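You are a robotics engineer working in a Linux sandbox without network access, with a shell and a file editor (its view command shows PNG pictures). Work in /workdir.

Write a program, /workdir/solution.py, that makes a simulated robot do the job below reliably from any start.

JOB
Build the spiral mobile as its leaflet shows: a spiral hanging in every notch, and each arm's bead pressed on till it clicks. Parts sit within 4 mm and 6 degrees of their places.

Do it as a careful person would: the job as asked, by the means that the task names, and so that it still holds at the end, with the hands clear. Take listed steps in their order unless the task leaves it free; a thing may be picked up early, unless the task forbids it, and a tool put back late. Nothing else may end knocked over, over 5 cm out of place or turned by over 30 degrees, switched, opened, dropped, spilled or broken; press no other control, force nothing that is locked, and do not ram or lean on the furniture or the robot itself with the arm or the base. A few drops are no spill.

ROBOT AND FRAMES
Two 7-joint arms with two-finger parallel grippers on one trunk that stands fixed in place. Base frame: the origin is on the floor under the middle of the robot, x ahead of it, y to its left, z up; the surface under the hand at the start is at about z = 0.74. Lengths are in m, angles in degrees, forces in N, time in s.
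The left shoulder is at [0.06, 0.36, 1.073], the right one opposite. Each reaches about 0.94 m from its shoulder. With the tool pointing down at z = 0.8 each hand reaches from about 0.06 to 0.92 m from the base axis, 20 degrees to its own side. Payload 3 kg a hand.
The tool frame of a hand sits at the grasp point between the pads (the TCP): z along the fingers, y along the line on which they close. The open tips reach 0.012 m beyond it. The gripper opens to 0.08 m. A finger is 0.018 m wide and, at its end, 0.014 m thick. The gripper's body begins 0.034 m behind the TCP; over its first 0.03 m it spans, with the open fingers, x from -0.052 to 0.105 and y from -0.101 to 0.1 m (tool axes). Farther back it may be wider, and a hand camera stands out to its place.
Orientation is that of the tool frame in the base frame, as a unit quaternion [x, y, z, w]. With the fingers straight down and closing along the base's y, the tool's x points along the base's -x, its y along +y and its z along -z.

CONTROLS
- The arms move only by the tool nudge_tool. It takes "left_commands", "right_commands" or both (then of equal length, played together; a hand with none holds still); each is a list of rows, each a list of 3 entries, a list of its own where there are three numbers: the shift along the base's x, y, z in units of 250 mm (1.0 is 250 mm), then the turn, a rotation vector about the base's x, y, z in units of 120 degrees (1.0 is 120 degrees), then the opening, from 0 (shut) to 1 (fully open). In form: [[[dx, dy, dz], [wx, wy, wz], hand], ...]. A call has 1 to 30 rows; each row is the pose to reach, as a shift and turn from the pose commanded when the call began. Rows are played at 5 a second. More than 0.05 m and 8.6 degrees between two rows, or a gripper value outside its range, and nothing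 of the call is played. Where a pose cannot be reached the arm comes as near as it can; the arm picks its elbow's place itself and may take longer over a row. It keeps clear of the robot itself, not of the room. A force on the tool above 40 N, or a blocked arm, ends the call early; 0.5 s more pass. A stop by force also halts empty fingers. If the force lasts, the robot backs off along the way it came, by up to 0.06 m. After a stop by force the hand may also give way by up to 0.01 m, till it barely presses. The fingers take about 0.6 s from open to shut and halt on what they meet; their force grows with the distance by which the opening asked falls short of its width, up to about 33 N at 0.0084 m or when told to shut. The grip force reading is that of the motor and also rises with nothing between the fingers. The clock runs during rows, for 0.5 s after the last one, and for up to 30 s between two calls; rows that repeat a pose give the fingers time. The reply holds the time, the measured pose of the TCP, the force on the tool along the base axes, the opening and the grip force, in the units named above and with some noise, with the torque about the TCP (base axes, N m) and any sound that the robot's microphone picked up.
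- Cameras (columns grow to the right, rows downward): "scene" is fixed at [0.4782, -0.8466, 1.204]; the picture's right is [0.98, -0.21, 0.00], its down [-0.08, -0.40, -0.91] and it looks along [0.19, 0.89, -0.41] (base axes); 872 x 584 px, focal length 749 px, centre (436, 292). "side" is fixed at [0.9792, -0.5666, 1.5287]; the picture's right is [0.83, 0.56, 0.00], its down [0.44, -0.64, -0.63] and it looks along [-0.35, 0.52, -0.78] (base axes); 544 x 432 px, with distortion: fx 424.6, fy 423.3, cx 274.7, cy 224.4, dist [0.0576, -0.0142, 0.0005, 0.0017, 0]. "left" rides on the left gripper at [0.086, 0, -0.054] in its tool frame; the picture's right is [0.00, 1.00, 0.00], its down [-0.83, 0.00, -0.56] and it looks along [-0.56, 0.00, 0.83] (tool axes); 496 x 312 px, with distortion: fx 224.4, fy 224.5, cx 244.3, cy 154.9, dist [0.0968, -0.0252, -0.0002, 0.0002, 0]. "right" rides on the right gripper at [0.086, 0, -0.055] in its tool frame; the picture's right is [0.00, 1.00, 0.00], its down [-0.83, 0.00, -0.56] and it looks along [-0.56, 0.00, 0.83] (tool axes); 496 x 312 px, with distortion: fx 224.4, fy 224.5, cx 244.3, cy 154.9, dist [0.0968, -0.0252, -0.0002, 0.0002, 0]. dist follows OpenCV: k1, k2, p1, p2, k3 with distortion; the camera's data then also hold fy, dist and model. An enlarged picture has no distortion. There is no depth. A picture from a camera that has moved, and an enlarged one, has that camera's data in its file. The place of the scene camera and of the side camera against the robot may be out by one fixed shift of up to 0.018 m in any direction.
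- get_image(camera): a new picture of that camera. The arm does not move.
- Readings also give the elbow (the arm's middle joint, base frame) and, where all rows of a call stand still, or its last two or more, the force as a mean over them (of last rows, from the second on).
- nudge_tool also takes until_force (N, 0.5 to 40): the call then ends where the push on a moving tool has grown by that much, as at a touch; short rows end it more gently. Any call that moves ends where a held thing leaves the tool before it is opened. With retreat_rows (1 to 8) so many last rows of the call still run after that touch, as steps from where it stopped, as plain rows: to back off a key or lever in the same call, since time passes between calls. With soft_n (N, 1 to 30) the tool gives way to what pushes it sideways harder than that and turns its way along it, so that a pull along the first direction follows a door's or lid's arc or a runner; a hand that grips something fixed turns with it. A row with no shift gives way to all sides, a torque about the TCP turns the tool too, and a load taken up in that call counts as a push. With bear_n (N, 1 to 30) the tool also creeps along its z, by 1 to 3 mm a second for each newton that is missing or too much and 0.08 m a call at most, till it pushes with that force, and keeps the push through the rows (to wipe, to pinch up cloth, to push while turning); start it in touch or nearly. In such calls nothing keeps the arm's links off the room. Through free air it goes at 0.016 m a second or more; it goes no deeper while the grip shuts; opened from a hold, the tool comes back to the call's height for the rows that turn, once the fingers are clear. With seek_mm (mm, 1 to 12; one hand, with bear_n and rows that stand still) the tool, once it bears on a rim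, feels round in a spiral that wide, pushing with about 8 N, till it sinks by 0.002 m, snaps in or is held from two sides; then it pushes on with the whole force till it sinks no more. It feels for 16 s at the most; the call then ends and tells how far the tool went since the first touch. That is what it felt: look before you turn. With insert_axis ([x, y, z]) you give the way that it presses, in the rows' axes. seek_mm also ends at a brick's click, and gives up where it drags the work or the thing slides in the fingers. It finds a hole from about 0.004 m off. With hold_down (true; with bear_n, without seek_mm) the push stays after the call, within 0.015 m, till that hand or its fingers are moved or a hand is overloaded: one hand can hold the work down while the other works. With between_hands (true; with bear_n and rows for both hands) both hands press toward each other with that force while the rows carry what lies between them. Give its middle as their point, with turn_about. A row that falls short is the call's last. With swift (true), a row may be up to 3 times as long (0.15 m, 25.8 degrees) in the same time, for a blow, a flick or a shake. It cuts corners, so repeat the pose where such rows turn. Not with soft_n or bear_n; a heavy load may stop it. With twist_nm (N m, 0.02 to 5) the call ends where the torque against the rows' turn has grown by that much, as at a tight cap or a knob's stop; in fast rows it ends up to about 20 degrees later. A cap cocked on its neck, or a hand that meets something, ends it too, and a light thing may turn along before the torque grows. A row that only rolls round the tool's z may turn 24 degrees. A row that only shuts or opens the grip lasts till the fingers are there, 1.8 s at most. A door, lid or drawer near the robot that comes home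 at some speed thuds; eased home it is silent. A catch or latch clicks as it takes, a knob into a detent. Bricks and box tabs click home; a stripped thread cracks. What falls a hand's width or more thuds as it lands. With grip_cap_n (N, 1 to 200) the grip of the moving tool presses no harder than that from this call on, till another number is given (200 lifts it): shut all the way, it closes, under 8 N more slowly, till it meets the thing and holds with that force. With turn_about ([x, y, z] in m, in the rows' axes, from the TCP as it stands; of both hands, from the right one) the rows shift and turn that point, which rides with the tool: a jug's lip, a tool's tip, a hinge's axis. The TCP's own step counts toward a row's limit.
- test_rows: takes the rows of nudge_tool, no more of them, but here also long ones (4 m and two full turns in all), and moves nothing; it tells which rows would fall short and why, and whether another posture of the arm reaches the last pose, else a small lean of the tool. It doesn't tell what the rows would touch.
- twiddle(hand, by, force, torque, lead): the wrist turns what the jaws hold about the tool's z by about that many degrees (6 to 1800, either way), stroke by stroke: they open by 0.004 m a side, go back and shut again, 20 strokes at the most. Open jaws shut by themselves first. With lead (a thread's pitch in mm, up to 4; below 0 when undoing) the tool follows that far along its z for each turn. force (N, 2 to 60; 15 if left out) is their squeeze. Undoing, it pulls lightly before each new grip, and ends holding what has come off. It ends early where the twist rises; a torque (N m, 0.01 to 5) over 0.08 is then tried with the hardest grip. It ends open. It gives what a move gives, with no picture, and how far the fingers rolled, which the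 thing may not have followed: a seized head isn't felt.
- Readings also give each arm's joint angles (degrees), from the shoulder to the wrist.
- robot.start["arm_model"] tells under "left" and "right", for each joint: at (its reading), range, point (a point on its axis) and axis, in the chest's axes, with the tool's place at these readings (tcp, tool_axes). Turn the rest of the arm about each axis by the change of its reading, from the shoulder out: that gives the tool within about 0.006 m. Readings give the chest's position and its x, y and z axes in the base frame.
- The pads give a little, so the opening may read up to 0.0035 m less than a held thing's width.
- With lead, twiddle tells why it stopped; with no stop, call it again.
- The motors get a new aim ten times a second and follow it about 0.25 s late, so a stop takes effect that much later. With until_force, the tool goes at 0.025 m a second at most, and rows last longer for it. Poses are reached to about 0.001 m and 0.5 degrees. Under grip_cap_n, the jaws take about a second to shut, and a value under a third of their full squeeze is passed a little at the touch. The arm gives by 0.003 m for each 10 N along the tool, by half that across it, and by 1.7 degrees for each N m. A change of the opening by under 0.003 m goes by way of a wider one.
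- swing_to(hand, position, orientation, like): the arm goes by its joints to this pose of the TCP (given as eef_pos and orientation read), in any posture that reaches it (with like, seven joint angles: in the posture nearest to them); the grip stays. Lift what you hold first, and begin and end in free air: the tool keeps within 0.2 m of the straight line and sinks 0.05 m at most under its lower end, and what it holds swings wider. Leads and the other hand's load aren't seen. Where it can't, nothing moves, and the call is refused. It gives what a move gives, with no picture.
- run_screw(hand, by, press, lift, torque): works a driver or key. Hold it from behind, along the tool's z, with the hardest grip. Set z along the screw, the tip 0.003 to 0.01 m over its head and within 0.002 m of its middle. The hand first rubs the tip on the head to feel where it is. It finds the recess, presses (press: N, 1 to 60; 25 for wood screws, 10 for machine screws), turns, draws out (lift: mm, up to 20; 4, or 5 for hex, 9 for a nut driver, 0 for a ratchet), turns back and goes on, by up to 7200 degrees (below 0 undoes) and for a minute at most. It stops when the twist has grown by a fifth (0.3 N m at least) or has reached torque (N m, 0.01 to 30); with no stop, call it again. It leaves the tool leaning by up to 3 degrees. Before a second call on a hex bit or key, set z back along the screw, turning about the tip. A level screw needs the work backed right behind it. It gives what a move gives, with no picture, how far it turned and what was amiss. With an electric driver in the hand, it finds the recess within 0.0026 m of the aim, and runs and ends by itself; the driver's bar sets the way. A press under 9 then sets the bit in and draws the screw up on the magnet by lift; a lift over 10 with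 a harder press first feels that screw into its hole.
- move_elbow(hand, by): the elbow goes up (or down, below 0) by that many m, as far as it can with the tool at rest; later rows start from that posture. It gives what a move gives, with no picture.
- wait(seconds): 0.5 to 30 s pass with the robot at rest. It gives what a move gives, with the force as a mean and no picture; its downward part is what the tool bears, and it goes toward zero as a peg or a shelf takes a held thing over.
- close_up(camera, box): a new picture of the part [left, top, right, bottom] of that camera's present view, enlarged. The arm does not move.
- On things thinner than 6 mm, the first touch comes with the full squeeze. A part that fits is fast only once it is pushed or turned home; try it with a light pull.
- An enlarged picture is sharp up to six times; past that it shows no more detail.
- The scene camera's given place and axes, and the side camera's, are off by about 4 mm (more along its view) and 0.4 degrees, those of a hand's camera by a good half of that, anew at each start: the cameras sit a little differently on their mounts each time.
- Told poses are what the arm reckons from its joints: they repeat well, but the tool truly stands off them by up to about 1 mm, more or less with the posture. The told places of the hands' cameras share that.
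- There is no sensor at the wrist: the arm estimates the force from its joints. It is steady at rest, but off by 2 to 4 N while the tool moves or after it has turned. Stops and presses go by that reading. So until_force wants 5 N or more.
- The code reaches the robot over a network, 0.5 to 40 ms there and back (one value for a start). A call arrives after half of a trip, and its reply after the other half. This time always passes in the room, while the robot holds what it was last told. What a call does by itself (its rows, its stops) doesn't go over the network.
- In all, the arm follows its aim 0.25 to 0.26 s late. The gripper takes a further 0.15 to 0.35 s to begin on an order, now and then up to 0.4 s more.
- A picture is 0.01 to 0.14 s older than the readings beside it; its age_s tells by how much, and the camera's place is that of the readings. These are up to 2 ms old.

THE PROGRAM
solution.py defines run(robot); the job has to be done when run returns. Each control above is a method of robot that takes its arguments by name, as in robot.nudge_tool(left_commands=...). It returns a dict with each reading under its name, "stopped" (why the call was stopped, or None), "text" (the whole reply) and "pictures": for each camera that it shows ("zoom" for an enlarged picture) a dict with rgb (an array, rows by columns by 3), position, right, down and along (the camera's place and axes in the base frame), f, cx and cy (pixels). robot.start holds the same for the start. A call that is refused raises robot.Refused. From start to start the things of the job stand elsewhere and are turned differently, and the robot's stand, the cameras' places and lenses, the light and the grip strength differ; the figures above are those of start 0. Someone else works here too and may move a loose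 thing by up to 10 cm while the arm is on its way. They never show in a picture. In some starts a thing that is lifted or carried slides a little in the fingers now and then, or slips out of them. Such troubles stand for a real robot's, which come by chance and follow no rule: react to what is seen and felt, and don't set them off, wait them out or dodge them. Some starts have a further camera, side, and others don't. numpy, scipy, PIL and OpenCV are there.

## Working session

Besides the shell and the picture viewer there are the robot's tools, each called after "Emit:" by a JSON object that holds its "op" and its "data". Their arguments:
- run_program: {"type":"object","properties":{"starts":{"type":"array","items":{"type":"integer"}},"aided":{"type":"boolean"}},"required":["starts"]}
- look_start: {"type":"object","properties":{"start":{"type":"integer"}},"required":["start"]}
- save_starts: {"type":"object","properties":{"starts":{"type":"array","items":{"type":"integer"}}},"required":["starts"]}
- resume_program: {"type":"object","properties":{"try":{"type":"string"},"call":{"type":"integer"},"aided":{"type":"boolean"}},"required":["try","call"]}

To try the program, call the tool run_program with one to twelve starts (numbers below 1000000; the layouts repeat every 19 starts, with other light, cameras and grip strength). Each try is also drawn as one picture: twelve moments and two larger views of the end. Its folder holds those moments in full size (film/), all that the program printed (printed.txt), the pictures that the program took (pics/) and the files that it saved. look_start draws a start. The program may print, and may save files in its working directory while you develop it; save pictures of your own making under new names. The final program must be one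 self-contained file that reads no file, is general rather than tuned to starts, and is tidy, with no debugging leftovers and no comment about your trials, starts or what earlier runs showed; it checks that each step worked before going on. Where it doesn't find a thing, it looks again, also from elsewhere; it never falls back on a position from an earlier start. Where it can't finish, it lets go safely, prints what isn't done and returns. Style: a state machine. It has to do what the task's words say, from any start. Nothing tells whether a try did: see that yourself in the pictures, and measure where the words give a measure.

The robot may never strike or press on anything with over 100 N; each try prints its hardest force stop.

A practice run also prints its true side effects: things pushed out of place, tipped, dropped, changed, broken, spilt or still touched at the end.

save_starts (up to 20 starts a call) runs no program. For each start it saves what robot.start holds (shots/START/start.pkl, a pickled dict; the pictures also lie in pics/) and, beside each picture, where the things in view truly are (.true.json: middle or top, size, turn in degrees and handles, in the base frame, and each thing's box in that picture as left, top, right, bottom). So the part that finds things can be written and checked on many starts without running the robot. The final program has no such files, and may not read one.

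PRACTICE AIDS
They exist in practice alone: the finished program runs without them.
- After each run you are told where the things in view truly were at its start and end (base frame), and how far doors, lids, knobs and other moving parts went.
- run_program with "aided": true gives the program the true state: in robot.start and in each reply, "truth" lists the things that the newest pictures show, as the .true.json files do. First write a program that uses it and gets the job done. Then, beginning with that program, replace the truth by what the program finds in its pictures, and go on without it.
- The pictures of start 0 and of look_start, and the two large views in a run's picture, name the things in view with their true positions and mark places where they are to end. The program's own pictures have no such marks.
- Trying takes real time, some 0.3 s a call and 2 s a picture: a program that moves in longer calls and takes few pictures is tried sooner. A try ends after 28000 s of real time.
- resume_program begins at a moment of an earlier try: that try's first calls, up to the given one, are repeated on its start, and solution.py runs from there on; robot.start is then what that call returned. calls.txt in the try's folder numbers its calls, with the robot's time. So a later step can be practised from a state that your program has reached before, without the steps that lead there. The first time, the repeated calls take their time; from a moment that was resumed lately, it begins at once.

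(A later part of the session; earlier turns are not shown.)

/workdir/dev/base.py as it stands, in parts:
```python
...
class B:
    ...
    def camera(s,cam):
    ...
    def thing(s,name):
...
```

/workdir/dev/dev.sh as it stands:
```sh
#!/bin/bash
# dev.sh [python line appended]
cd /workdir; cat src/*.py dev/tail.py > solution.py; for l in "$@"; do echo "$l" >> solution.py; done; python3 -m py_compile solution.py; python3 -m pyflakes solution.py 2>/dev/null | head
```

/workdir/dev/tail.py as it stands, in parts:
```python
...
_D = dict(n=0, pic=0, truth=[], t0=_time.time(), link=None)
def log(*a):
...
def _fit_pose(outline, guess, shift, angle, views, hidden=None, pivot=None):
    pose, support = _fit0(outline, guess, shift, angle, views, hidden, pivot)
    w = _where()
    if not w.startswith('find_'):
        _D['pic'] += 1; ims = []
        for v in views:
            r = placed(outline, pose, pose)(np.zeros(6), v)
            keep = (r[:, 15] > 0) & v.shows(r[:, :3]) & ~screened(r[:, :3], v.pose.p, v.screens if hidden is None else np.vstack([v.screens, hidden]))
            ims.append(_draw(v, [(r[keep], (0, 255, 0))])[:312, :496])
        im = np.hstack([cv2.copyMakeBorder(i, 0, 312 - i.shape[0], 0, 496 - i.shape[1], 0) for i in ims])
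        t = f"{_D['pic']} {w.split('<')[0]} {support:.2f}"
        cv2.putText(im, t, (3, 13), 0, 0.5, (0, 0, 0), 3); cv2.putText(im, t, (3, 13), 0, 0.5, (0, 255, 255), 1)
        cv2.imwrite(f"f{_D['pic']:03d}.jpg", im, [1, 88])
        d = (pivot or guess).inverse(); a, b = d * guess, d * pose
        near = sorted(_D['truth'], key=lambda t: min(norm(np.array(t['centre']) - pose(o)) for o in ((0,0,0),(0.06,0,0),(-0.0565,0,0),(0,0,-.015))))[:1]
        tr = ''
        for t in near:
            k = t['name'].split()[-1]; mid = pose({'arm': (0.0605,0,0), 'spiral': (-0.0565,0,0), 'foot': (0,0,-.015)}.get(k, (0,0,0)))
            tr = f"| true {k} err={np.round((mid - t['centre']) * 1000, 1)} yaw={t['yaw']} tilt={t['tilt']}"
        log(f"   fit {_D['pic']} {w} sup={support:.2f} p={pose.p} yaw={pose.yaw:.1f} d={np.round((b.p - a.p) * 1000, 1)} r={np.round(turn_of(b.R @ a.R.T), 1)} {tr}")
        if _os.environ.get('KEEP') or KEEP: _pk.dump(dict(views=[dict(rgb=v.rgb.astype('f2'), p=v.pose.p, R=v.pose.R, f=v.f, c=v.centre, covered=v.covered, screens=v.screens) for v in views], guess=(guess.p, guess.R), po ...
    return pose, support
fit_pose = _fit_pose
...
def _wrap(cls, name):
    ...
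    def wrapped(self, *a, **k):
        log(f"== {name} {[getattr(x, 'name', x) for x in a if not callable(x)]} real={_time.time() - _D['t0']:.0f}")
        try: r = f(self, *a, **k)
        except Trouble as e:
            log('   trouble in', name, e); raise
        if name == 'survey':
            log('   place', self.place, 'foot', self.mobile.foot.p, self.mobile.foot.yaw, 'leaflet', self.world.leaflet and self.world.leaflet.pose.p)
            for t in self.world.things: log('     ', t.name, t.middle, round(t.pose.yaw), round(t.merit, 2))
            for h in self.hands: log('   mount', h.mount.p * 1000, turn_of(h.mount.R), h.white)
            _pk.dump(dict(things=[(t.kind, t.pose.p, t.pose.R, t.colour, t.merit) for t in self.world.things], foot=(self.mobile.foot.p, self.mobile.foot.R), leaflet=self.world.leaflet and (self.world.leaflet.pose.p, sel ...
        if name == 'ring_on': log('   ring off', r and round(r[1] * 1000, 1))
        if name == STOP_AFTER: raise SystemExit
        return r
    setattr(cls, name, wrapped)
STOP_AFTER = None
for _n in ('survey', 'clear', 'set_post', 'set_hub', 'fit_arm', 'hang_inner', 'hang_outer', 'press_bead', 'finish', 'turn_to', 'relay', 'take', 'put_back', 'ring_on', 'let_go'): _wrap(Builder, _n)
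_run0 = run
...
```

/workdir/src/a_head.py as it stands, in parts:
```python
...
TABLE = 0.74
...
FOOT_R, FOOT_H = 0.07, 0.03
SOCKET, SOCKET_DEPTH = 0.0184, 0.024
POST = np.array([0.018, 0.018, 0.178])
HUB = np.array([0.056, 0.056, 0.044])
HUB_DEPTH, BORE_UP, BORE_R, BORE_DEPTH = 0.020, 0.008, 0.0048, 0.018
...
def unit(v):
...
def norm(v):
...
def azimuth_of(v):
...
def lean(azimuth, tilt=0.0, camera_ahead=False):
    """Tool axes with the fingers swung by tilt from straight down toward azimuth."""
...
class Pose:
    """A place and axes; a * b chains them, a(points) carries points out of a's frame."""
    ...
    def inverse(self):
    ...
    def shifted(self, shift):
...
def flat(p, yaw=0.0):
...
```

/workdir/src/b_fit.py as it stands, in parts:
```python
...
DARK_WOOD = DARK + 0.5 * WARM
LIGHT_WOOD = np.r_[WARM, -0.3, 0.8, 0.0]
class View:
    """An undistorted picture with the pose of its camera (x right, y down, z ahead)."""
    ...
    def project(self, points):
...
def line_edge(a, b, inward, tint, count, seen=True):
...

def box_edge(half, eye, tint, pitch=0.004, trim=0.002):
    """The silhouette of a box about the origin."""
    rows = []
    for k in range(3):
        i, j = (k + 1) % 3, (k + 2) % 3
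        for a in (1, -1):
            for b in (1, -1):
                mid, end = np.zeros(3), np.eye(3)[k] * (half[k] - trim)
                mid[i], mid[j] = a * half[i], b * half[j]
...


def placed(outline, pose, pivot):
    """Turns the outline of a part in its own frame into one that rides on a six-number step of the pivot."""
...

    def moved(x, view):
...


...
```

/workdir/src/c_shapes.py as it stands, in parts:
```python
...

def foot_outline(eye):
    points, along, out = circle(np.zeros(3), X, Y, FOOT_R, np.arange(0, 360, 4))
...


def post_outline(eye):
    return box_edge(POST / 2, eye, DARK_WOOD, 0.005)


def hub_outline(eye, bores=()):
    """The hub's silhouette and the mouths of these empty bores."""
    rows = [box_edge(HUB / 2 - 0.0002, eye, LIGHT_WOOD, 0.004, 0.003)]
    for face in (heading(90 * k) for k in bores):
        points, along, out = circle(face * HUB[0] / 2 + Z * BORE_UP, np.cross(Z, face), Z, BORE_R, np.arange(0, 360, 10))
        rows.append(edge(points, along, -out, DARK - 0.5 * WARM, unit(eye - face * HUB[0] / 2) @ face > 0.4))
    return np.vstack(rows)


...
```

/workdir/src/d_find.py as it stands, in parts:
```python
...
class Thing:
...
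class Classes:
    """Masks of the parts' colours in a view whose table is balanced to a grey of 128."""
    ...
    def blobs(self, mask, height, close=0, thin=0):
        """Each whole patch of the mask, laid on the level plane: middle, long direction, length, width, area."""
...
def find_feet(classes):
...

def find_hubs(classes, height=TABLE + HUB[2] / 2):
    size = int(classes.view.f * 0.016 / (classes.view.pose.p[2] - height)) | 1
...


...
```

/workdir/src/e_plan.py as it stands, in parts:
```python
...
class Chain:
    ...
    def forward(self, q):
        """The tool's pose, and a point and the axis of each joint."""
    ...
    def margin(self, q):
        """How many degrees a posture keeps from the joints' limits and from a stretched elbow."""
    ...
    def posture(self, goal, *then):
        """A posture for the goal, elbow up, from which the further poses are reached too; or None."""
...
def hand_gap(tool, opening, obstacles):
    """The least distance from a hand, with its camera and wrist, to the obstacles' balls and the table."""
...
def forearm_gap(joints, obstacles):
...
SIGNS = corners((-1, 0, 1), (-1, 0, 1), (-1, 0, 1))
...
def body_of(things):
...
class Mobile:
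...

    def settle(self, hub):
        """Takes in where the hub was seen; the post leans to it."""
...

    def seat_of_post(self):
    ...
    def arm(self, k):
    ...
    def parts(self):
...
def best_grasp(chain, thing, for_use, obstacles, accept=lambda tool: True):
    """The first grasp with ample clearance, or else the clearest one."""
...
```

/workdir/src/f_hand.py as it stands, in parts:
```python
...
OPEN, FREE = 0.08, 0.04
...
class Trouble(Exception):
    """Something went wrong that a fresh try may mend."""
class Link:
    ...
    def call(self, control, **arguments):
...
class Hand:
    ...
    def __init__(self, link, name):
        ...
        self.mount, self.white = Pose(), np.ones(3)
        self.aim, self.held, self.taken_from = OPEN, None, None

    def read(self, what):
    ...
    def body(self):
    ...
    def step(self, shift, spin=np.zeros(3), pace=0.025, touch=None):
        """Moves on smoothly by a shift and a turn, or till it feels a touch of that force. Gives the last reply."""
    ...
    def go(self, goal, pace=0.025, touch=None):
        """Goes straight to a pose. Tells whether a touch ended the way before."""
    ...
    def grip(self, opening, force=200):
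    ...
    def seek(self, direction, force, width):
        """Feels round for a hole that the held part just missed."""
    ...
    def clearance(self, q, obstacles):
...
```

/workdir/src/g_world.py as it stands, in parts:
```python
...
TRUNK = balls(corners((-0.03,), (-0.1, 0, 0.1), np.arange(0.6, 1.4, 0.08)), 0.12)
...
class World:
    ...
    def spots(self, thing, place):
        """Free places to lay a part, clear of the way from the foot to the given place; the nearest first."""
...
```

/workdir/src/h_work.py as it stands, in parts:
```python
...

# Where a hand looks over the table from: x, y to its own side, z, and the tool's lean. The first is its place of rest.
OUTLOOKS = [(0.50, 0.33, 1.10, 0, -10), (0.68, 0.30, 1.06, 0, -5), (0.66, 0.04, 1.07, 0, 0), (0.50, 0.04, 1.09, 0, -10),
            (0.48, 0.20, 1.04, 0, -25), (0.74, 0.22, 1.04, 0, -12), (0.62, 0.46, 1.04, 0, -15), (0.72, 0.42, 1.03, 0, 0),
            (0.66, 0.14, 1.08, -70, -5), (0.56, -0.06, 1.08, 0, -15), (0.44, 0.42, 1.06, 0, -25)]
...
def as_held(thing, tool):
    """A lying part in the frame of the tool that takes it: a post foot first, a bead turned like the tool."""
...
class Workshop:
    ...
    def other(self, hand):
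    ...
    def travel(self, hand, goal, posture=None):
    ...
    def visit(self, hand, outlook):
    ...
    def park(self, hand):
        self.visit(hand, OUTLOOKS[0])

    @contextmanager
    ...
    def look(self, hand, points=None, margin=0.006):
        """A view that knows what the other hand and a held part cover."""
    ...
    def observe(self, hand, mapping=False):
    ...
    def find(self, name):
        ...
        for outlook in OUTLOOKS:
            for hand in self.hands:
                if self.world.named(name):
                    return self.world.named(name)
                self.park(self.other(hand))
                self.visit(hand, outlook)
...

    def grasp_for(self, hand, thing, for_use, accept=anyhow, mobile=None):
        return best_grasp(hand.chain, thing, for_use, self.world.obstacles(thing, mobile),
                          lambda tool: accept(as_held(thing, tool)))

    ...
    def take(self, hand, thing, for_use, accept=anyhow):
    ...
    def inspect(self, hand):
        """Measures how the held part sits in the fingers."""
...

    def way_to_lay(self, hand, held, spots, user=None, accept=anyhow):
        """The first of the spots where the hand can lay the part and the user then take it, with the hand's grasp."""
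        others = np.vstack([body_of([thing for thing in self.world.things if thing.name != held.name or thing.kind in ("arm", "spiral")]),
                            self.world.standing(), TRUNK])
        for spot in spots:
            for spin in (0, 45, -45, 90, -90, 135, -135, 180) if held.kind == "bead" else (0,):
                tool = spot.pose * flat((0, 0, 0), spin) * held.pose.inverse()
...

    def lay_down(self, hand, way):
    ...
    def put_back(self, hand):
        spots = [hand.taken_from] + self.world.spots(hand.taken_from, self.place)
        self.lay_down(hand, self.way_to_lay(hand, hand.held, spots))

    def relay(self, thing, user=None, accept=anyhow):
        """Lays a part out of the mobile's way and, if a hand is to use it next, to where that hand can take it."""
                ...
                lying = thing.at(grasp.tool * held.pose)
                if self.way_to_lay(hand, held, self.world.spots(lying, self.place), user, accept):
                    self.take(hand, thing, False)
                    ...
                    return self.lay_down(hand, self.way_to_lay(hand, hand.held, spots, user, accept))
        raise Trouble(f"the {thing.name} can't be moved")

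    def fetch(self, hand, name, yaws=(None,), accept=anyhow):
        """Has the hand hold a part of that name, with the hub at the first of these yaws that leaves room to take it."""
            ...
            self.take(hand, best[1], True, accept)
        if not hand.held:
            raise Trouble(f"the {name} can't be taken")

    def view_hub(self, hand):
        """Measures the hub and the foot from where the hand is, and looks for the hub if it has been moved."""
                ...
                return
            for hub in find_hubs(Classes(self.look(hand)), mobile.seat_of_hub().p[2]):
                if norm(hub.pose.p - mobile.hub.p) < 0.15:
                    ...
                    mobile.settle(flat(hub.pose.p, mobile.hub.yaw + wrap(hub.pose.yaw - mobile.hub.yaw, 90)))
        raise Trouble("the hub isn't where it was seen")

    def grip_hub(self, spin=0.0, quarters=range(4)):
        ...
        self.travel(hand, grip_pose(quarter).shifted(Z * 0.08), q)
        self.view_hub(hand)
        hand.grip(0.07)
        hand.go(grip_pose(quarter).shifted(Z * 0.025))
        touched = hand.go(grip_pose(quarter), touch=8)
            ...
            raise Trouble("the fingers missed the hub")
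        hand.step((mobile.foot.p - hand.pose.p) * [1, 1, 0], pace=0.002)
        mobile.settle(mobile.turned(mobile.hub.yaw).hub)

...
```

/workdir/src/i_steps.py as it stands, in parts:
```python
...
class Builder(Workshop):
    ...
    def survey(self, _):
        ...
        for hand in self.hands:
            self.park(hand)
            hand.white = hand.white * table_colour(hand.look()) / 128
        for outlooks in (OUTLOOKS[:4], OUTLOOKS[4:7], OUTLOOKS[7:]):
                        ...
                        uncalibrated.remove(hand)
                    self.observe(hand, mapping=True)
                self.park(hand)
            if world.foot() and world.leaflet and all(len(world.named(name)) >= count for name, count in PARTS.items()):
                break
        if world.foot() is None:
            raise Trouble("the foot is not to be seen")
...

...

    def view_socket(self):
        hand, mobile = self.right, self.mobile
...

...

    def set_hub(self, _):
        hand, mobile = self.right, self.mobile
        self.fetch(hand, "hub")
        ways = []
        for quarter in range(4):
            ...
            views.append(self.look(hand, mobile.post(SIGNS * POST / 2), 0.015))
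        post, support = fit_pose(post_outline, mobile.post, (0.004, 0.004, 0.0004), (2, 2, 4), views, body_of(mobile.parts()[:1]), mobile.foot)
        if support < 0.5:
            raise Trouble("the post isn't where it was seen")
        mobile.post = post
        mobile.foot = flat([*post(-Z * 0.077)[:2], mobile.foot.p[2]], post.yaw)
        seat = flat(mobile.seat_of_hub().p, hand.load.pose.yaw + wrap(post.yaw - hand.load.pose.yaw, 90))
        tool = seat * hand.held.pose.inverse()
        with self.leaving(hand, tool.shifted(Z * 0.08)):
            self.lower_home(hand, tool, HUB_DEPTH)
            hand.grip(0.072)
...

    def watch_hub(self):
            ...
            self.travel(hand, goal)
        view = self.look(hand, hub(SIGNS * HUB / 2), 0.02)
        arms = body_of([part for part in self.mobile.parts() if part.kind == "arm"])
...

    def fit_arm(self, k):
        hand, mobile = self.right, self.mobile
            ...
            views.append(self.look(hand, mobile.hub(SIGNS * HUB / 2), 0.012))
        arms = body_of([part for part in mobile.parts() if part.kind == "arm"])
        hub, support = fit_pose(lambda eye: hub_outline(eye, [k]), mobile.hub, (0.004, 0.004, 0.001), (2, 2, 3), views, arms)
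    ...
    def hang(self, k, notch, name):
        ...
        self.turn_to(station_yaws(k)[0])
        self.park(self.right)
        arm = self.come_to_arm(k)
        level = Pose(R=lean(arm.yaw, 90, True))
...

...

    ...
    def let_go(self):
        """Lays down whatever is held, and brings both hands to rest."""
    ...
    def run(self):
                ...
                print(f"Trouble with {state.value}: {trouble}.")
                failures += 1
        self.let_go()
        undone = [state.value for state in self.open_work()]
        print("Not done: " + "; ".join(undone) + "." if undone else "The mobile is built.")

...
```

View /tmp/m.png

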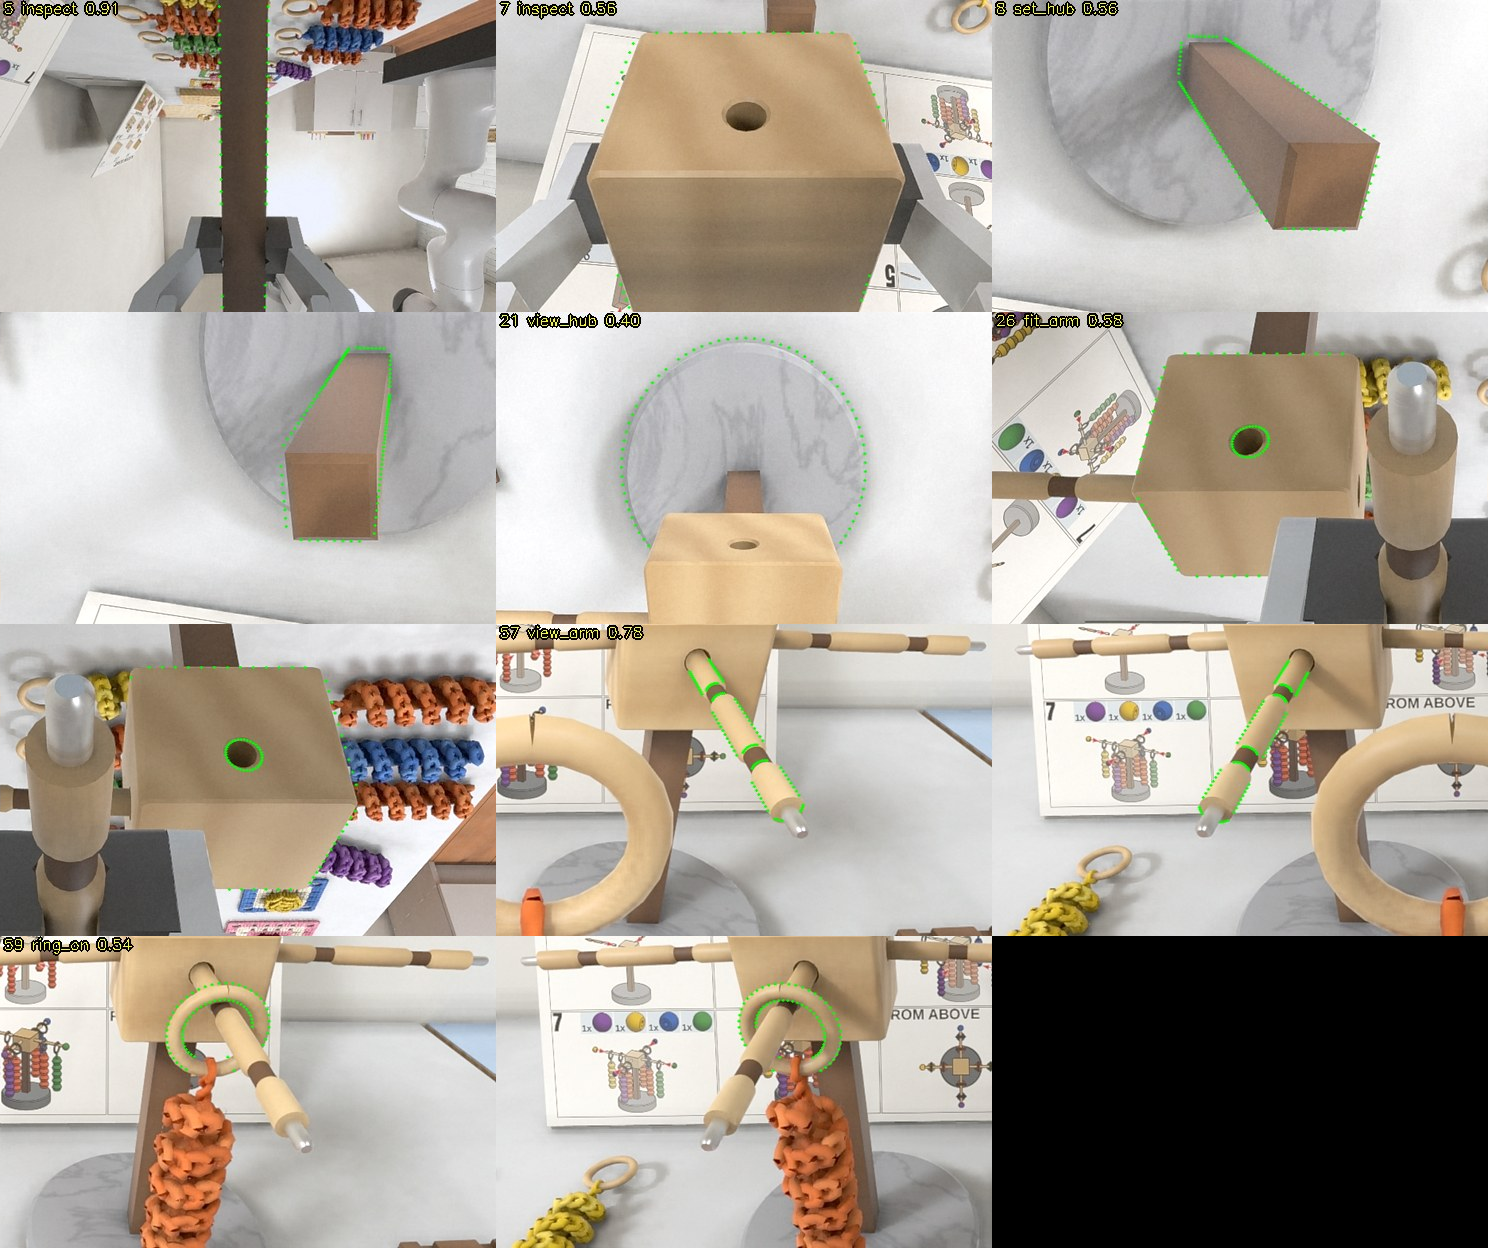

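```bash
cd /workdir; cat > /tmp/ed.py <<'E'
def sub(f,a,b,n=1):
    p='/workdir/'+(f if '/' in f else 'src/'+f); s=open(p).read()
    assert a in s,(f,a[:70])
    open(p,'w').write(s.replace(a,b) if n==0 else s.replace(a,b,n))
def between(f,a,b,new):
    p='/workdir/'+(f if '/' in f else 'src/'+f); s=open(p).read(); i=s.index(a); j=s.index(b,i) if b else len(s)
    open(p,'w').write(s[:i]+new+s[j:])
E
cp /tmp/ed.py dev/ed.py; python3 - <<'E'
exec(open('/workdir/dev/ed.py').read())
between('b_fit.py','def box_edge','def placed','''def box_edge(half, eye, tint, rounded, pitch=0.004, trim=0.003):
    """The silhouette of a box about the origin, whose edges along x, y and z are rounded by these radii."""
    rows = []
    for k in range(3):
        i, j = (k + 1) % 3, (k + 2) % 3
        for a in (1, -1):
            for b in (1, -1):
                mid, end = np.zeros(3), np.eye(3)[k] * (half[k] - trim)
                mid[i], mid[j] = a * (half[i] - rounded[k]), b * (half[j] - rounded[k])
                out = unit(np.cross(end, eye - mid))
                out *= np.sign(out @ mid)
                seen = (a * eye[i] > half[i]) != (b * eye[j] > half[j])
                mid += out * rounded[k]
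                rows.append(line_edge(mid - end, mid + end, -out, tint, max(8, int(2 * half[k] / pitch)), seen))
    return np.vstack(rows)


''')
between('c_shapes.py','def foot_outline','def hub_outline','''def post_outline(eye):
    return box_edge(POST / 2, eye, DARK_WOOD, (0.001, 0.001, 0.0005), 0.005, 0.002)


def standing_post_outline(eye):
    rows = post_outline(eye)
    rows[rows[:, 2] < SOCKET_DEPTH + 0.002 - POST[2] / 2, 15] = False
    return rows


''')
sub('c_shapes.py',"def hub_outline(eye, bores=()):","def hub_outline(eye, bores=range(4)):")
sub('c_shapes.py',"box_edge(HUB / 2 - 0.0002, eye, LIGHT_WOOD, 0.004, 0.003)","box_edge(HUB / 2, eye, LIGHT_WOOD, (0.001, 0.001, 0.003))")
sub('d_find.py','def find_hubs','''def find_standing_posts(classes):
    eye, top = classes.view.pose.p, TABLE + FOOT_H
    for middle, along, length, _, _ in classes.blobs(classes.dark, top, 3, 3):
        base = middle - along * np.sign(along @ (middle - eye)) * length / 2
        for yaw in (0, 30, 60) if length > 0.03 else ():
            guess = flat(base + Z * (POST[2] / 2 - SOCKET_DEPTH), yaw)
            pose, support = fit_pose(standing_post_outline, guess, (0.008, 0.008, 0), (1, 1, 10), [classes.view])
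            if support > 0.7:
                yield Thing("post", pose, merit=support)


def find_hubs''')
# hands and places of rest
sub('h_work.py',"and the tool's lean. The first is its place of rest.\n","and the tool's lean.\nREST = (0.46, 0.47, 1.10, 0, -10)\n")
sub('h_work.py',"        self.visit(hand, OUTLOOKS[0])\n","        self.visit(hand, REST)\n        hand.resting = hand.body()\n")
sub('f_hand.py',"self.aim, self.held, self.taken_from = OPEN, None, None","self.aim, self.held, self.taken_from, self.resting = OPEN, None, None, np.zeros((0, 4))")
sub('h_work.py','''        return best_grasp(hand.chain, thing, for_use, self.world.obstacles(thing, mobile),
                          lambda tool: accept(as_held(thing, tool)))''','''        obstacles = np.vstack([self.world.obstacles(thing, mobile), self.other(hand).resting + [0, 0, 0, FREE]])
        return best_grasp(hand.chain, thing, for_use, obstacles, lambda tool: accept(as_held(thing, tool)))''')
between('h_work.py','        others = np.vstack([body_of([thing for thing in self.world.things if thing.name','        for spot in spots:','''        others = np.vstack([self.world.obstacles(lying), self.other(hand).resting + [0, 0, 0, FREE]])
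''')
sub('h_work.py','def way_to_lay(self, hand, held, spots, user=None, accept=anyhow):\n        """The first of the spots where','def way_to_lay(self, hand, held, lying, user=None, accept=anyhow, first=()):\n        """The nearest free spot to where a part lay where')
sub('h_work.py',"        for spot in spots:\n","        for spot in [*first, *self.world.spots(lying, self.place)]:\n")
between('h_work.py','        spots = [hand.taken_from]','    def relay','''        self.lay_down(hand, self.way_to_lay(hand, hand.held, hand.taken_from, first=[hand.taken_from]))

''')
between('h_work.py','                if self.way_to_lay(hand, held, self.world.spots','        raise Trouble(f"the {thing.name} can\'t be moved")','''                if self.way_to_lay(hand, held, lying, user, accept):
                    self.take(hand, thing, False)
                    return self.lay_down(hand, self.way_to_lay(hand, hand.held, hand.taken_from, user, accept))
''')
between('h_work.py','    def view_hub','            for hub in find_hubs','''    def fit_hub(self, views, shift, angle):
        mobile = self.mobile
        empty = [k for k in range(4) if k not in mobile.arms]
        hidden = body_of([part for part in mobile.parts() if part.kind in ("arm", "spiral", "bead")])
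        hub, support = fit_pose(lambda eye: hub_outline(eye, empty), mobile.hub, shift, angle, views, hidden)
        return hub if support > 0.5 else None

    def view_hub(self, hand):
        """Measures the hub from where the hand is, and looks for it if it has been moved."""
        mobile = self.mobile
        for _ in range(2):
            hub = self.fit_hub([self.look(hand, mobile.hub(SIGNS * HUB / 2), 0.016)], (0.005, 0.005, 0.0004), (2, 2, 4))
            if hub:
                if norm((hub.p - mobile.foot.p)[:2]) > 0.012:
                    mobile.foot = flat([*hub.p[:2], mobile.foot.p[2]])
                return mobile.settle(hub)
''')
sub('h_work.py','''            self.view_hub(hand)
            tolerance = 8.0
''','''            self.view_hub(hand)
''')
sub('h_work.py','''        hand.step((mobile.foot.p - hand.pose.p) * [1, 1, 0], pace=0.002)
''','''        if norm((mobile.foot.p - hand.pose.p)[:2]) > 0.001:
            hand.step((mobile.foot.p - hand.pose.p) * [1, 1, 0], pace=0.002)
''')
between('i_steps.py','    def view_socket','    def set_hub','''    def look_down_on(self, point, distance):
        """Brings the right hand's camera over a point, as straight above it as the arm can."""
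        hand = self.right
        self.park(self.left)
        bearing = azimuth_of(point - hand.chain.shoulder)
        for aside, tilt in product((0, -20, 20), (34, 22, 10)):
            R = lean(bearing + aside, tilt, True)
            goal = Pose(point - R @ hand.camera(Z * distance), R)
            q = hand.chain.posture(goal)
            if q is not None and hand.clearance(q, self.world.obstacles()) > 0.02:
                return self.travel(hand, goal, q)
        raise Trouble("the right hand can't look down there")

    def view_socket(self):
        hand, mobile = self.right, self.mobile
        hand.grip(OPEN)
        for _ in range(3):
            self.look_down_on(mobile.foot.p, 0.19)
            view = self.look(hand, mobile.foot.p, 0.025)
            foot, support = fit_pose(socket_outline, mobile.foot, (0.002, 0.002, 0), (0, 0, 6), [view])
            if support > 0.8:
                mobile.foot = foot
                return
            for foot in find_feet(Classes(self.look(hand))):
                mobile.foot = foot.pose
        raise Trouble("the foot isn't where it was seen")

    def view_post(self):
        """Finds the standing post, and with it the foot."""
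        hand, mobile = self.right, self.mobile
        hand.grip(OPEN)
        for aside in ((-0.08, 0, 0), (0, -0.08, 0), (0, 0.08, 0)):
            self.look_down_on(mobile.foot.p + aside, 0.36)
            near = [post for post in find_standing_posts(Classes(self.look(hand))) if norm(post.pose.p - mobile.post.p) < 0.15]
            if near:
                return mobile.stand(max(near, key=lambda post: post.merit).pose)
        mobile.post = None
        raise Trouble("the post doesn't stand in the foot")

    def way_in(self, post):
        """The best way round to seat the held post and then draw the foot to its place by a low grip."""
        chain, mobile, world, ways = self.right.chain, self.mobile, self.world, []
        obstacles = np.vstack([body_of([thing for thing in world.things + [world.leaflet] if thing and thing.kind != "post"]), TRUNK])
        drawn = np.linspace(np.zeros(3), self.place - mobile.foot.p, 6)
        for quarter in range(4):
            seat = mobile.seat_of_post() * flat((0, 0, 0), 90 * quarter)
            tool = seat * post.pose.inverse()
            for height in TABLE + np.arange(0.08, 0.13, 0.005):
                path = [tool] + [Pose([*tool.p[:2], height] + shift, tool.R) for shift in drawn]
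                if min(hand_gap(pose, 0.045, obstacles) for pose in path) > 0.008:
                    q = chain.posture(tool.shifted(Z * 0.06), *path)
                    if q is not None and forearm_gap(chain.forward(q)[1], obstacles) > 0.07:
                        ways.append((min(chain.margin(q), 25) - 1000 * max(height, TABLE + 0.095), seat, q, height))
                    break
        return max(ways, key=lambda way: way[0])[1:] if ways else None

    def lower_home(self, hand, tool, depth, slack):
        """Lowers the held part by its joint's depth to this pose of the tool, feeling for the way in if it must."""
        hand.go(tool.shifted(Z * (depth + 0.004 + slack)))
        hand.step(-Z * (depth + 0.008 + 2 * slack), pace=0.003, touch=8)
        if hand.pose.p[2] > tool.p[2] + 0.003:
            hand.seek(-Z, 12, 4)
        if abs(hand.pose.p[2] - tool.p[2]) > slack:
            raise Trouble(f"the {hand.held.name} doesn't go home")

    def set_post(self, _):
        hand, mobile = self.right, self.mobile
        if not hand.held:
            self.view_socket()
        self.fetch(hand, "post", accept=self.way_in)
        way = self.way_in(hand.held)
        if way is None:
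            raise Trouble("the hand can't bring the post to the socket")
        seat, q, height = way
        self.travel(hand, (seat * hand.held.pose.inverse()).shifted(Z * 0.06), q)
        self.inspect(hand)
        try:
            self.lower_home(hand, seat * hand.held.pose.inverse(), SOCKET_DEPTH, 0.01)
        except Trouble:
            hand.step(Z * 0.05, pace=0.01)
            raise
        hand.grip(0.035)
        mobile.post = mobile.seat_of_post()
        try:
            self.draw_foot(hand, height)
        finally:
            hand.grip(0.045)
            hand.step(-hand.pose.R[:, 2] * 0.06, pace=0.012)

    def draw_foot(self, hand, height):
        """Grips the seated post low down, so that the foot doesn't tip, and draws it to the mobile's place."""
        mobile = self.mobile
        way = self.place - mobile.foot.p
        if norm(way) > 0.005:
            hand.go(Pose([*hand.pose.p[:2], height], hand.pose.R), touch=8)
            hand.grip(0)
            start = hand.pose.p
            hand.step(way + unit(way) * 0.005, pace=0.005)
            hand.step(-unit(way) * 0.005, pace=0.002)
            mobile.stand(mobile.post.shifted((hand.pose.p - start) * [1, 1, 0]))

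''')
sub('i_steps.py','''        self.fetch(hand, "hub")
''','''        if not hand.held:
            self.view_post()
        self.fetch(hand, "hub")
''')
sub('i_steps.py',"fit_pose(post_outline, mobile.post, (0.004, 0.004, 0.0004), (2, 2, 4), views, body_of(mobile.parts()[:1]), mobile.foot)","fit_pose(standing_post_outline, mobile.post, (0.004, 0.004, 0.0006), (2, 2, 5), views, None, mobile.foot)")
sub('i_steps.py','''        mobile.post = post
        mobile.foot = flat([*post(-Z * 0.077)[:2], mobile.foot.p[2]], post.yaw)
''','''        mobile.stand(post)
''')
sub('i_steps.py',"self.lower_home(hand, tool, HUB_DEPTH)","self.lower_home(hand, tool, HUB_DEPTH, 0.004)")
sub('e_plan.py','''    def settle(self, hub):''','''    def stand(self, post):
        """Takes in where the post was seen; the foot is under it."""
        self.post, self.foot = post, flat([*post(Z * (SOCKET_DEPTH - POST[2]) / 2)[:2], self.foot.p[2]], post.yaw)

    def settle(self, hub):''')
between('i_steps.py','        view = self.look(hand, hub(SIGNS * HUB / 2), 0.02)','    def fit_arm','''        seen = self.fit_hub([self.look(hand, hub(SIGNS * HUB / 2), 0.02)], (0.006, 0.006, 0.0003), (2, 2, 2))
        if seen is None:
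            raise Trouble("the hub can't be watched")
        return seen

''')
between('i_steps.py','        arms = body_of([part for part in mobile.parts() if part.kind == "arm"])','            raise Trouble("the hub isn\'t where it was seen")','''        hub = self.fit_hub(views, (0.004, 0.004, 0.001), (2, 2, 3))
        if hub is None:
''')
sub('i_steps.py','''                failures += 1
''','''                failures += 1
                if failures % 2 == 0:
                    self.let_go()
''')
sub('i_steps.py','''            self.park(hand)
            hand.white''','''            self.visit(hand, OUTLOOKS[0])
            hand.white''')
sub('i_steps.py','''            for hand in self.hands:
                for outlook in outlooks:
''','''            for hand in self.hands:
                self.park(self.other(hand))
                for outlook in outlooks:
''')
sub('i_steps.py','''                    self.observe(hand, mapping=True)
                self.park(hand)
''','''                    self.observe(hand, mapping=True)
''')
sub('i_steps.py','''        if world.foot() is None:''','''        self.park(self.right)
        if world.foot() is None:''')
sub('dev/tail.py',"        if name == 'ring_on': log('   ring off', r and round(r[1] * 1000, 1))\n","""        if name == 'ring_on':
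            log('   ring off', r and round(r[1] * 1000, 1)); SIDE_VIEW and _side(self, a[0](X * 0.05), f"ring {a[2]} {r and round(r[1] * 1000, 1)}")
        if name == 'press_bead' and SIDE_VIEW: _side(self, self.mobile.arm(a[0])(X * 0.03), 'bead')
""")
sub('dev/tail.py',"STOP_AFTER = None\n","""STOP_AFTER = None; SIDE_VIEW = False
def _side(self, p, text):
    link = self.left.link; c = link.robot.start['pictures']['scene']; v = View(c); u = v.project(np.array(p)); w, h = v.size / 12
    im = link.call('close_up', camera='scene', box=[float(x) for x in (u[0] - w, u[1] - h, u[0] + w, u[1] + h)])['pictures']['zoom']['rgb'][..., ::-1].copy()
    cv2.putText(im, text, (3, 25), 0, 0.9, (0, 0, 255), 2); cv2.imwrite(f"side{_D['pic']:03d}.jpg", im)
""")
sub('dev/tail.py',"[getattr(x, 'name', x) for x in a if not callable(x)]","[getattr(x, 'name', x) for x in a if not callable(x) and not isinstance(x, list)]")
sub('dev/tail.py',"if not w.startswith('find_'):","if 'find_' not in w.split('<')[0]:")
E
dev/dev.sh "SIDE_VIEW=True"; cat > dev/sum.sh <<'E'
#!/bin/bash
# sum.sh RUN : short digest of each start's log
for d in /workdir/runs/$1_start*; do echo "--- $(basename $d) $(grep 'end real' $d/log.txt) | $(grep ' place' $d/log.txt | head -1| cut -c1-70)"; grep "^!!\|Traceback\|Error" $d/log.txt | cut -c1-150 | uniq -c; echo "    rings: $(grep 'ring off' $d/log.txt | awk '{printf "%s ",$3}') relays: $(grep -c '== relay' $d/log.txt) seeks: $(grep -c ' seek<' $d/log.txt)"; done
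E
chmod +x dev/sum.sh
```

```text
(no output)
```

Emit:
{"op": "run_program", "data": {"starts": [0,3,6,7], "aided": true}}

```text
start 0: the program ran to its end; ended at 261 s after 71 calls; force stops 0; side effects: none; picture: runs/021_start0/film.png
truly, at the start (base frame, m): mobile foot middle [0.821, -0.031, 0.755], turned -84.0 degrees; mobile post middle [0.764, -0.199, 0.749], turned -109.0 degrees; mobile hub middle [0.602, -0.145, 0.762], turned 63.0 degrees; mobile arm middle [0.752, -0.279, 0.76], turned -86.0 degrees; mobile spiral middle [0.608, 0.113, 0.754], turned -97.0 degrees; mobile spiral middle [0.786, 0.248, 0.754], turned -92.0 degrees; mobile arm middle [0.754, -0.315, 0.76], turned -86.0 degrees; mobile spiral middle [0.789, 0.178, 0.754], turned -89.0 degrees; mobile spiral middle [0.597, 0.183, 0.754], turned -89.0 degrees; mobile arm middle [0.756, -0.351, 0.76], turned -86.0 degrees; mobile spiral middle [0.607, 0.254, 0.754], turned -87.0 degrees; mobile spiral middle [0.821, 0.099, 0.754], turned -85.0 degrees; mobile arm middle [0.758, -0.387, 0.76], turned -86.0 degrees; mobile spiral middle [0.807, 0.342, 0.754], turned -104.0 degrees; mobile spiral middle [0.615, 0.34, 0.754], turned -97.0 degrees; end bead middle [0.61, 0.002, 0.749], turned -48.0 degrees
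truly, at the end (base frame, m): mobile foot middle [0.821, -0.031, 0.755], turned -84.0 degrees; mobile post middle [0.764, -0.199, 0.749], turned -109.0 degrees; mobile hub middle [0.602, -0.145, 0.762], turned 63.0 degrees; mobile arm middle [0.752, -0.279, 0.76], turned -86.0 degrees; mobile spiral middle [0.608, 0.113, 0.754], turned -97.0 degrees; mobile spiral middle [0.786, 0.248, 0.754], turned -92.0 degrees; mobile arm middle [0.754, -0.315, 0.76], turned -86.0 degrees; mobile spiral middle [0.789, 0.178, 0.754], turned -89.0 degrees; mobile spiral middle [0.597, 0.183, 0.754], turned -89.0 degrees; mobile arm middle [0.756, -0.351, 0.76], turned -86.0 degrees; mobile spiral middle [0.607, 0.254, 0.754], turned -87.0 degrees; mobile spiral middle [0.821, 0.099, 0.754], turned -85.0 degrees; mobile arm middle [0.758, -0.387, 0.76], turned -86.0 degrees; mobile spiral middle [0.807, 0.342, 0.754], turned -104.0 degrees; mobile spiral middle [0.615, 0.34, 0.754], turned -97.0 degrees; end bead middle [0.61, 0.002, 0.749], turned -48.0 degrees
Trouble with the post in the foot: the post can't be moved.
Trouble with the post in the foot: the post can't be moved.
Trouble with the post in the foot: the post can't be moved.
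Trouble with the post in the foot: the post can't be moved.
Trouble with the post in the foot: the post can't be moved.
Trouble with the post in the foot: the post can't be moved.
Not done: the post in the foot; the hub on the post; the arms in the hub; the inner spirals; the outer spirals; the beads; standing the mobile upright.

start 3: the program ran to its end; ended at 1493 s after 1106 calls; force stops 0; side effects: none; picture: runs/021_start3/film.png
truly, at the start (base frame, m): mobile foot middle [0.632, 0.024, 0.755], turned 100.0 degrees; mobile post middle [0.651, -0.119, 0.749], turned -111.0 degrees; mobile hub middle [0.495, -0.155, 0.762], turned 123.0 degrees; mobile arm middle [0.685, -0.224, 0.76], turned -76.0 degrees; mobile spiral middle [0.498, 0.151, 0.754], turned -82.0 degrees; mobile spiral middle [0.711, 0.299, 0.754], turned -86.0 degrees; mobile arm middle [0.693, -0.259, 0.76], turned -76.0 degrees; mobile spiral middle [0.689, 0.234, 0.754], turned -83.0 degrees; mobile spiral middle [0.493, 0.24, 0.754], turned -98.0 degrees; mobile arm middle [0.702, -0.294, 0.76], turned -76.0 degrees; mobile spiral middle [0.506, 0.315, 0.754], turned -88.0 degrees; mobile spiral middle [0.689, 0.154, 0.754], turned -89.0 degrees; mobile arm middle [0.711, -0.329, 0.76], turned -76.0 degrees; mobile spiral middle [0.745, 0.376, 0.754], turned -74.0 degrees; mobile spiral middle [0.542, 0.405, 0.754], turned -66.0 degrees; end bead middle [0.776, -0.087, 0.749], turned -46.0 degrees
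truly, at the end (base frame, m): mobile foot middle [0.599, -0.076, 0.755], turned 179.0 degrees; mobile post middle [0.599, -0.076, 0.835], turned -90.0 degrees; mobile hub middle [0.599, -0.076, 0.926], turned -180.0 degrees; mobile arm middle [0.669, -0.078, 0.931], turned 87.0 degrees; mobile spiral middle [0.657, -0.077, 0.866], turned 89.0 degrees; mobile spiral middle [0.698, -0.079, 0.864], turned 88.0 degrees; mobile arm middle [0.601, -0.154, 0.927], turned 0.0 degrees; mobile spiral middle [0.601, -0.143, 0.863], turned 4.0 degrees; mobile spiral middle [0.598, 0.02, 0.865], turned 180.0 degrees; mobile arm middle [0.531, -0.078, 0.931], turned -89.0 degrees; mobile spiral middle [0.542, -0.077, 0.866], turned -90.0 degrees; mobile spiral middle [0.501, -0.079, 0.864], turned -90.0 degrees; mobile arm middle [0.598, -0.008, 0.931], turned -180.0 degrees; mobile spiral middle [0.599, -0.021, 0.866], turned -180.0 degrees; mobile spiral middle [0.602, -0.186, 0.858], turned 0.0 degrees; end bead middle [0.776, -0.087, 0.749], turned -46.0 degrees
Trouble with the arms in the hub: the arm doesn't go into the hub.
Trouble with the beads: the left hand finds no clear way.
Trouble with the beads: the left hand finds no clear way.
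Trouble with the beads: the left hand finds no clear way.
Trouble with the beads: the left hand finds no clear way.
Trouble with the beads: the left hand finds no clear way.
Trouble with the beads: the left hand finds no clear way.
Not done: the beads; standing the mobile upright.

start 6: the program ran to its end; ended at 1613 s after 1149 calls; force stops 0; side effects: none; picture: runs/021_start6/film.png
truly, at the start (base frame, m): mobile foot middle [0.605, 0.137, 0.755], turned -98.0 degrees; mobile post middle [0.694, -0.008, 0.749], turned -71.0 degrees; mobile hub middle [0.477, -0.209, 0.762], turned -112.0 degrees; mobile arm middle [0.658, -0.114, 0.76], turned -95.0 degrees; mobile spiral middle [0.495, 0.258, 0.754], turned -89.0 degrees; mobile spiral middle [0.737, 0.4, 0.754], turned -98.0 degrees; mobile arm middle [0.654, -0.15, 0.76], turned -95.0 degrees; mobile spiral middle [0.699, 0.336, 0.754], turned -90.0 degrees; mobile spiral middle [0.512, 0.329, 0.754], turned -85.0 degrees; mobile arm middle [0.651, -0.186, 0.76], turned -95.0 degrees; mobile spiral middle [0.56, 0.394, 0.754], turned -89.0 degrees; mobile spiral middle [0.716, 0.283, 0.754], turned -89.0 degrees; mobile arm middle [0.648, -0.222, 0.76], turned -95.0 degrees; mobile spiral middle [0.732, 0.509, 0.754], turned -99.0 degrees; mobile spiral middle [0.548, 0.469, 0.754], turned -74.0 degrees; end bead middle [0.744, 0.135, 0.749], turned -168.0 degrees
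truly, at the end (base frame, m): mobile foot middle [0.636, 0.066, 0.755], turned -1.0 degrees; mobile post middle [0.636, 0.066, 0.835], turned -91.0 degrees; mobile hub middle [0.635, 0.066, 0.926], turned -1.0 degrees; mobile arm middle [0.706, 0.066, 0.931], turned 90.0 degrees; mobile spiral middle [0.694, 0.066, 0.866], turned 91.0 degrees; mobile spiral middle [0.735, 0.066, 0.864], turned 91.0 degrees; mobile arm middle [0.635, -0.005, 0.931], turned -1.0 degrees; mobile spiral middle [0.635, 0.125, 0.866], turned -177.0 degrees; mobile spiral middle [0.634, 0.165, 0.864], turned -177.0 degrees; mobile arm middle [0.566, 0.066, 0.931], turned -91.0 degrees; mobile spiral middle [0.635, 0.006, 0.866], turned 2.0 degrees; mobile spiral middle [0.536, 0.066, 0.864], turned -92.0 degrees; mobile arm middle [0.635, 0.136, 0.931], turned -180.0 degrees; mobile spiral middle [0.578, 0.066, 0.866], turned -90.0 degrees; mobile spiral middle [0.635, -0.035, 0.864], turned -2.0 degrees; end bead middle [0.781, 0.18, 0.749], turned 14.0 degrees
Trouble with making room for the mobile: the fingers missed the blue bead.
Trouble with the beads: the yellow bead doesn't sit right in the fingers.
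Trouble with the beads: swing_to was refused: it found no way there; nothing moved.
Trouble with the beads: swing_to was refused: it found no way there; nothing moved.
Trouble with the beads: the yellow bead doesn't sit right in the fingers.
Trouble with the beads: swing_to was refused: it found no way there; nothing moved.
Trouble with the beads: the yellow bead slipped out of the left hand.
Not done: the beads; standing the mobile upright.

start 7: the program ran to its end; ended at 512 s after 404 calls; force stops 0; side effects: none; picture: runs/021_start7/film.png
truly, at the start (base frame, m): mobile foot middle [0.728, 0.04, 0.755], turned 90.0 degrees; mobile post middle [0.668, -0.059, 0.749], turned -92.0 degrees; mobile hub middle [0.459, -0.192, 0.762], turned 30.0 degrees; mobile arm middle [0.77, -0.126, 0.76], turned -65.0 degrees; mobile spiral middle [0.497, 0.159, 0.754], turned -92.0 degrees; mobile spiral middle [0.707, 0.353, 0.754], turned -93.0 degrees; mobile arm middle [0.785, -0.158, 0.76], turned -65.0 degrees; mobile spiral middle [0.724, 0.29, 0.754], turned -92.0 degrees; mobile spiral middle [0.503, 0.263, 0.754], turned -112.0 degrees; mobile arm middle [0.8, -0.191, 0.76], turned -65.0 degrees; mobile spiral middle [0.511, 0.352, 0.754], turned -96.0 degrees; mobile spiral middle [0.697, 0.167, 0.754], turned -98.0 degrees; mobile arm middle [0.816, -0.224, 0.76], turned -65.0 degrees; mobile spiral middle [0.709, 0.461, 0.754], turned -83.0 degrees; mobile spiral middle [0.525, 0.455, 0.754], turned -80.0 degrees; end bead middle [0.513, 0.005, 0.749], turned -144.0 degrees
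truly, at the end (base frame, m): mobile foot middle [0.6, -0.058, 0.755], turned -151.0 degrees; mobile post middle [0.6, -0.058, 0.835], turned -61.0 degrees; mobile hub middle [0.6, -0.059, 0.926], turned 119.0 degrees; mobile arm middle [0.77, -0.126, 0.76], turned -65.0 degrees; mobile spiral middle [0.497, 0.159, 0.754], turned -92.0 degrees; mobile spiral middle [0.707, 0.353, 0.754], turned -93.0 degrees; mobile arm middle [0.662, -0.219, 0.744], turned -65.0 degrees; mobile spiral middle [0.724, 0.29, 0.754], turned -92.0 degrees; mobile spiral middle [0.503, 0.263, 0.754], turned -112.0 degrees; mobile arm middle [0.659, -0.025, 0.932], turned 119.0 degrees; mobile spiral middle [0.511, 0.352, 0.754], turned -96.0 degrees; mobile spiral middle [0.697, 0.167, 0.754], turned -98.0 degrees; mobile arm middle [0.816, -0.224, 0.76], turned -65.0 degrees; mobile spiral middle [0.709, 0.461, 0.754], turned -83.0 degrees; mobile spiral middle [0.525, 0.455, 0.754], turned -80.0 degrees; end bead middle [0.439, 0.04, 0.749], turned -144.0 degrees
Trouble with the post in the foot: the post isn't where it was seen.
Trouble with the arms in the hub: the right hand was stopped on its way.
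Trouble with the arms in the hub: the arm doesn't go into the hub.
Trouble with the arms in the hub: the right hand was stopped on its way.
Trouble with the arms in the hub: the right hand was stopped on its way.
Trouble with the arms in the hub: the right hand was stopped on its way.
Trouble with the arms in the hub: the right hand was stopped on its way.
Trouble with the arms in the hub: the right hand was stopped on its way.
Trouble with the arms in the hub: the right hand was stopped on its way.
Not done: the arms in the hub; the inner spirals; the outer spirals; the beads; standing the mobile upright.
```

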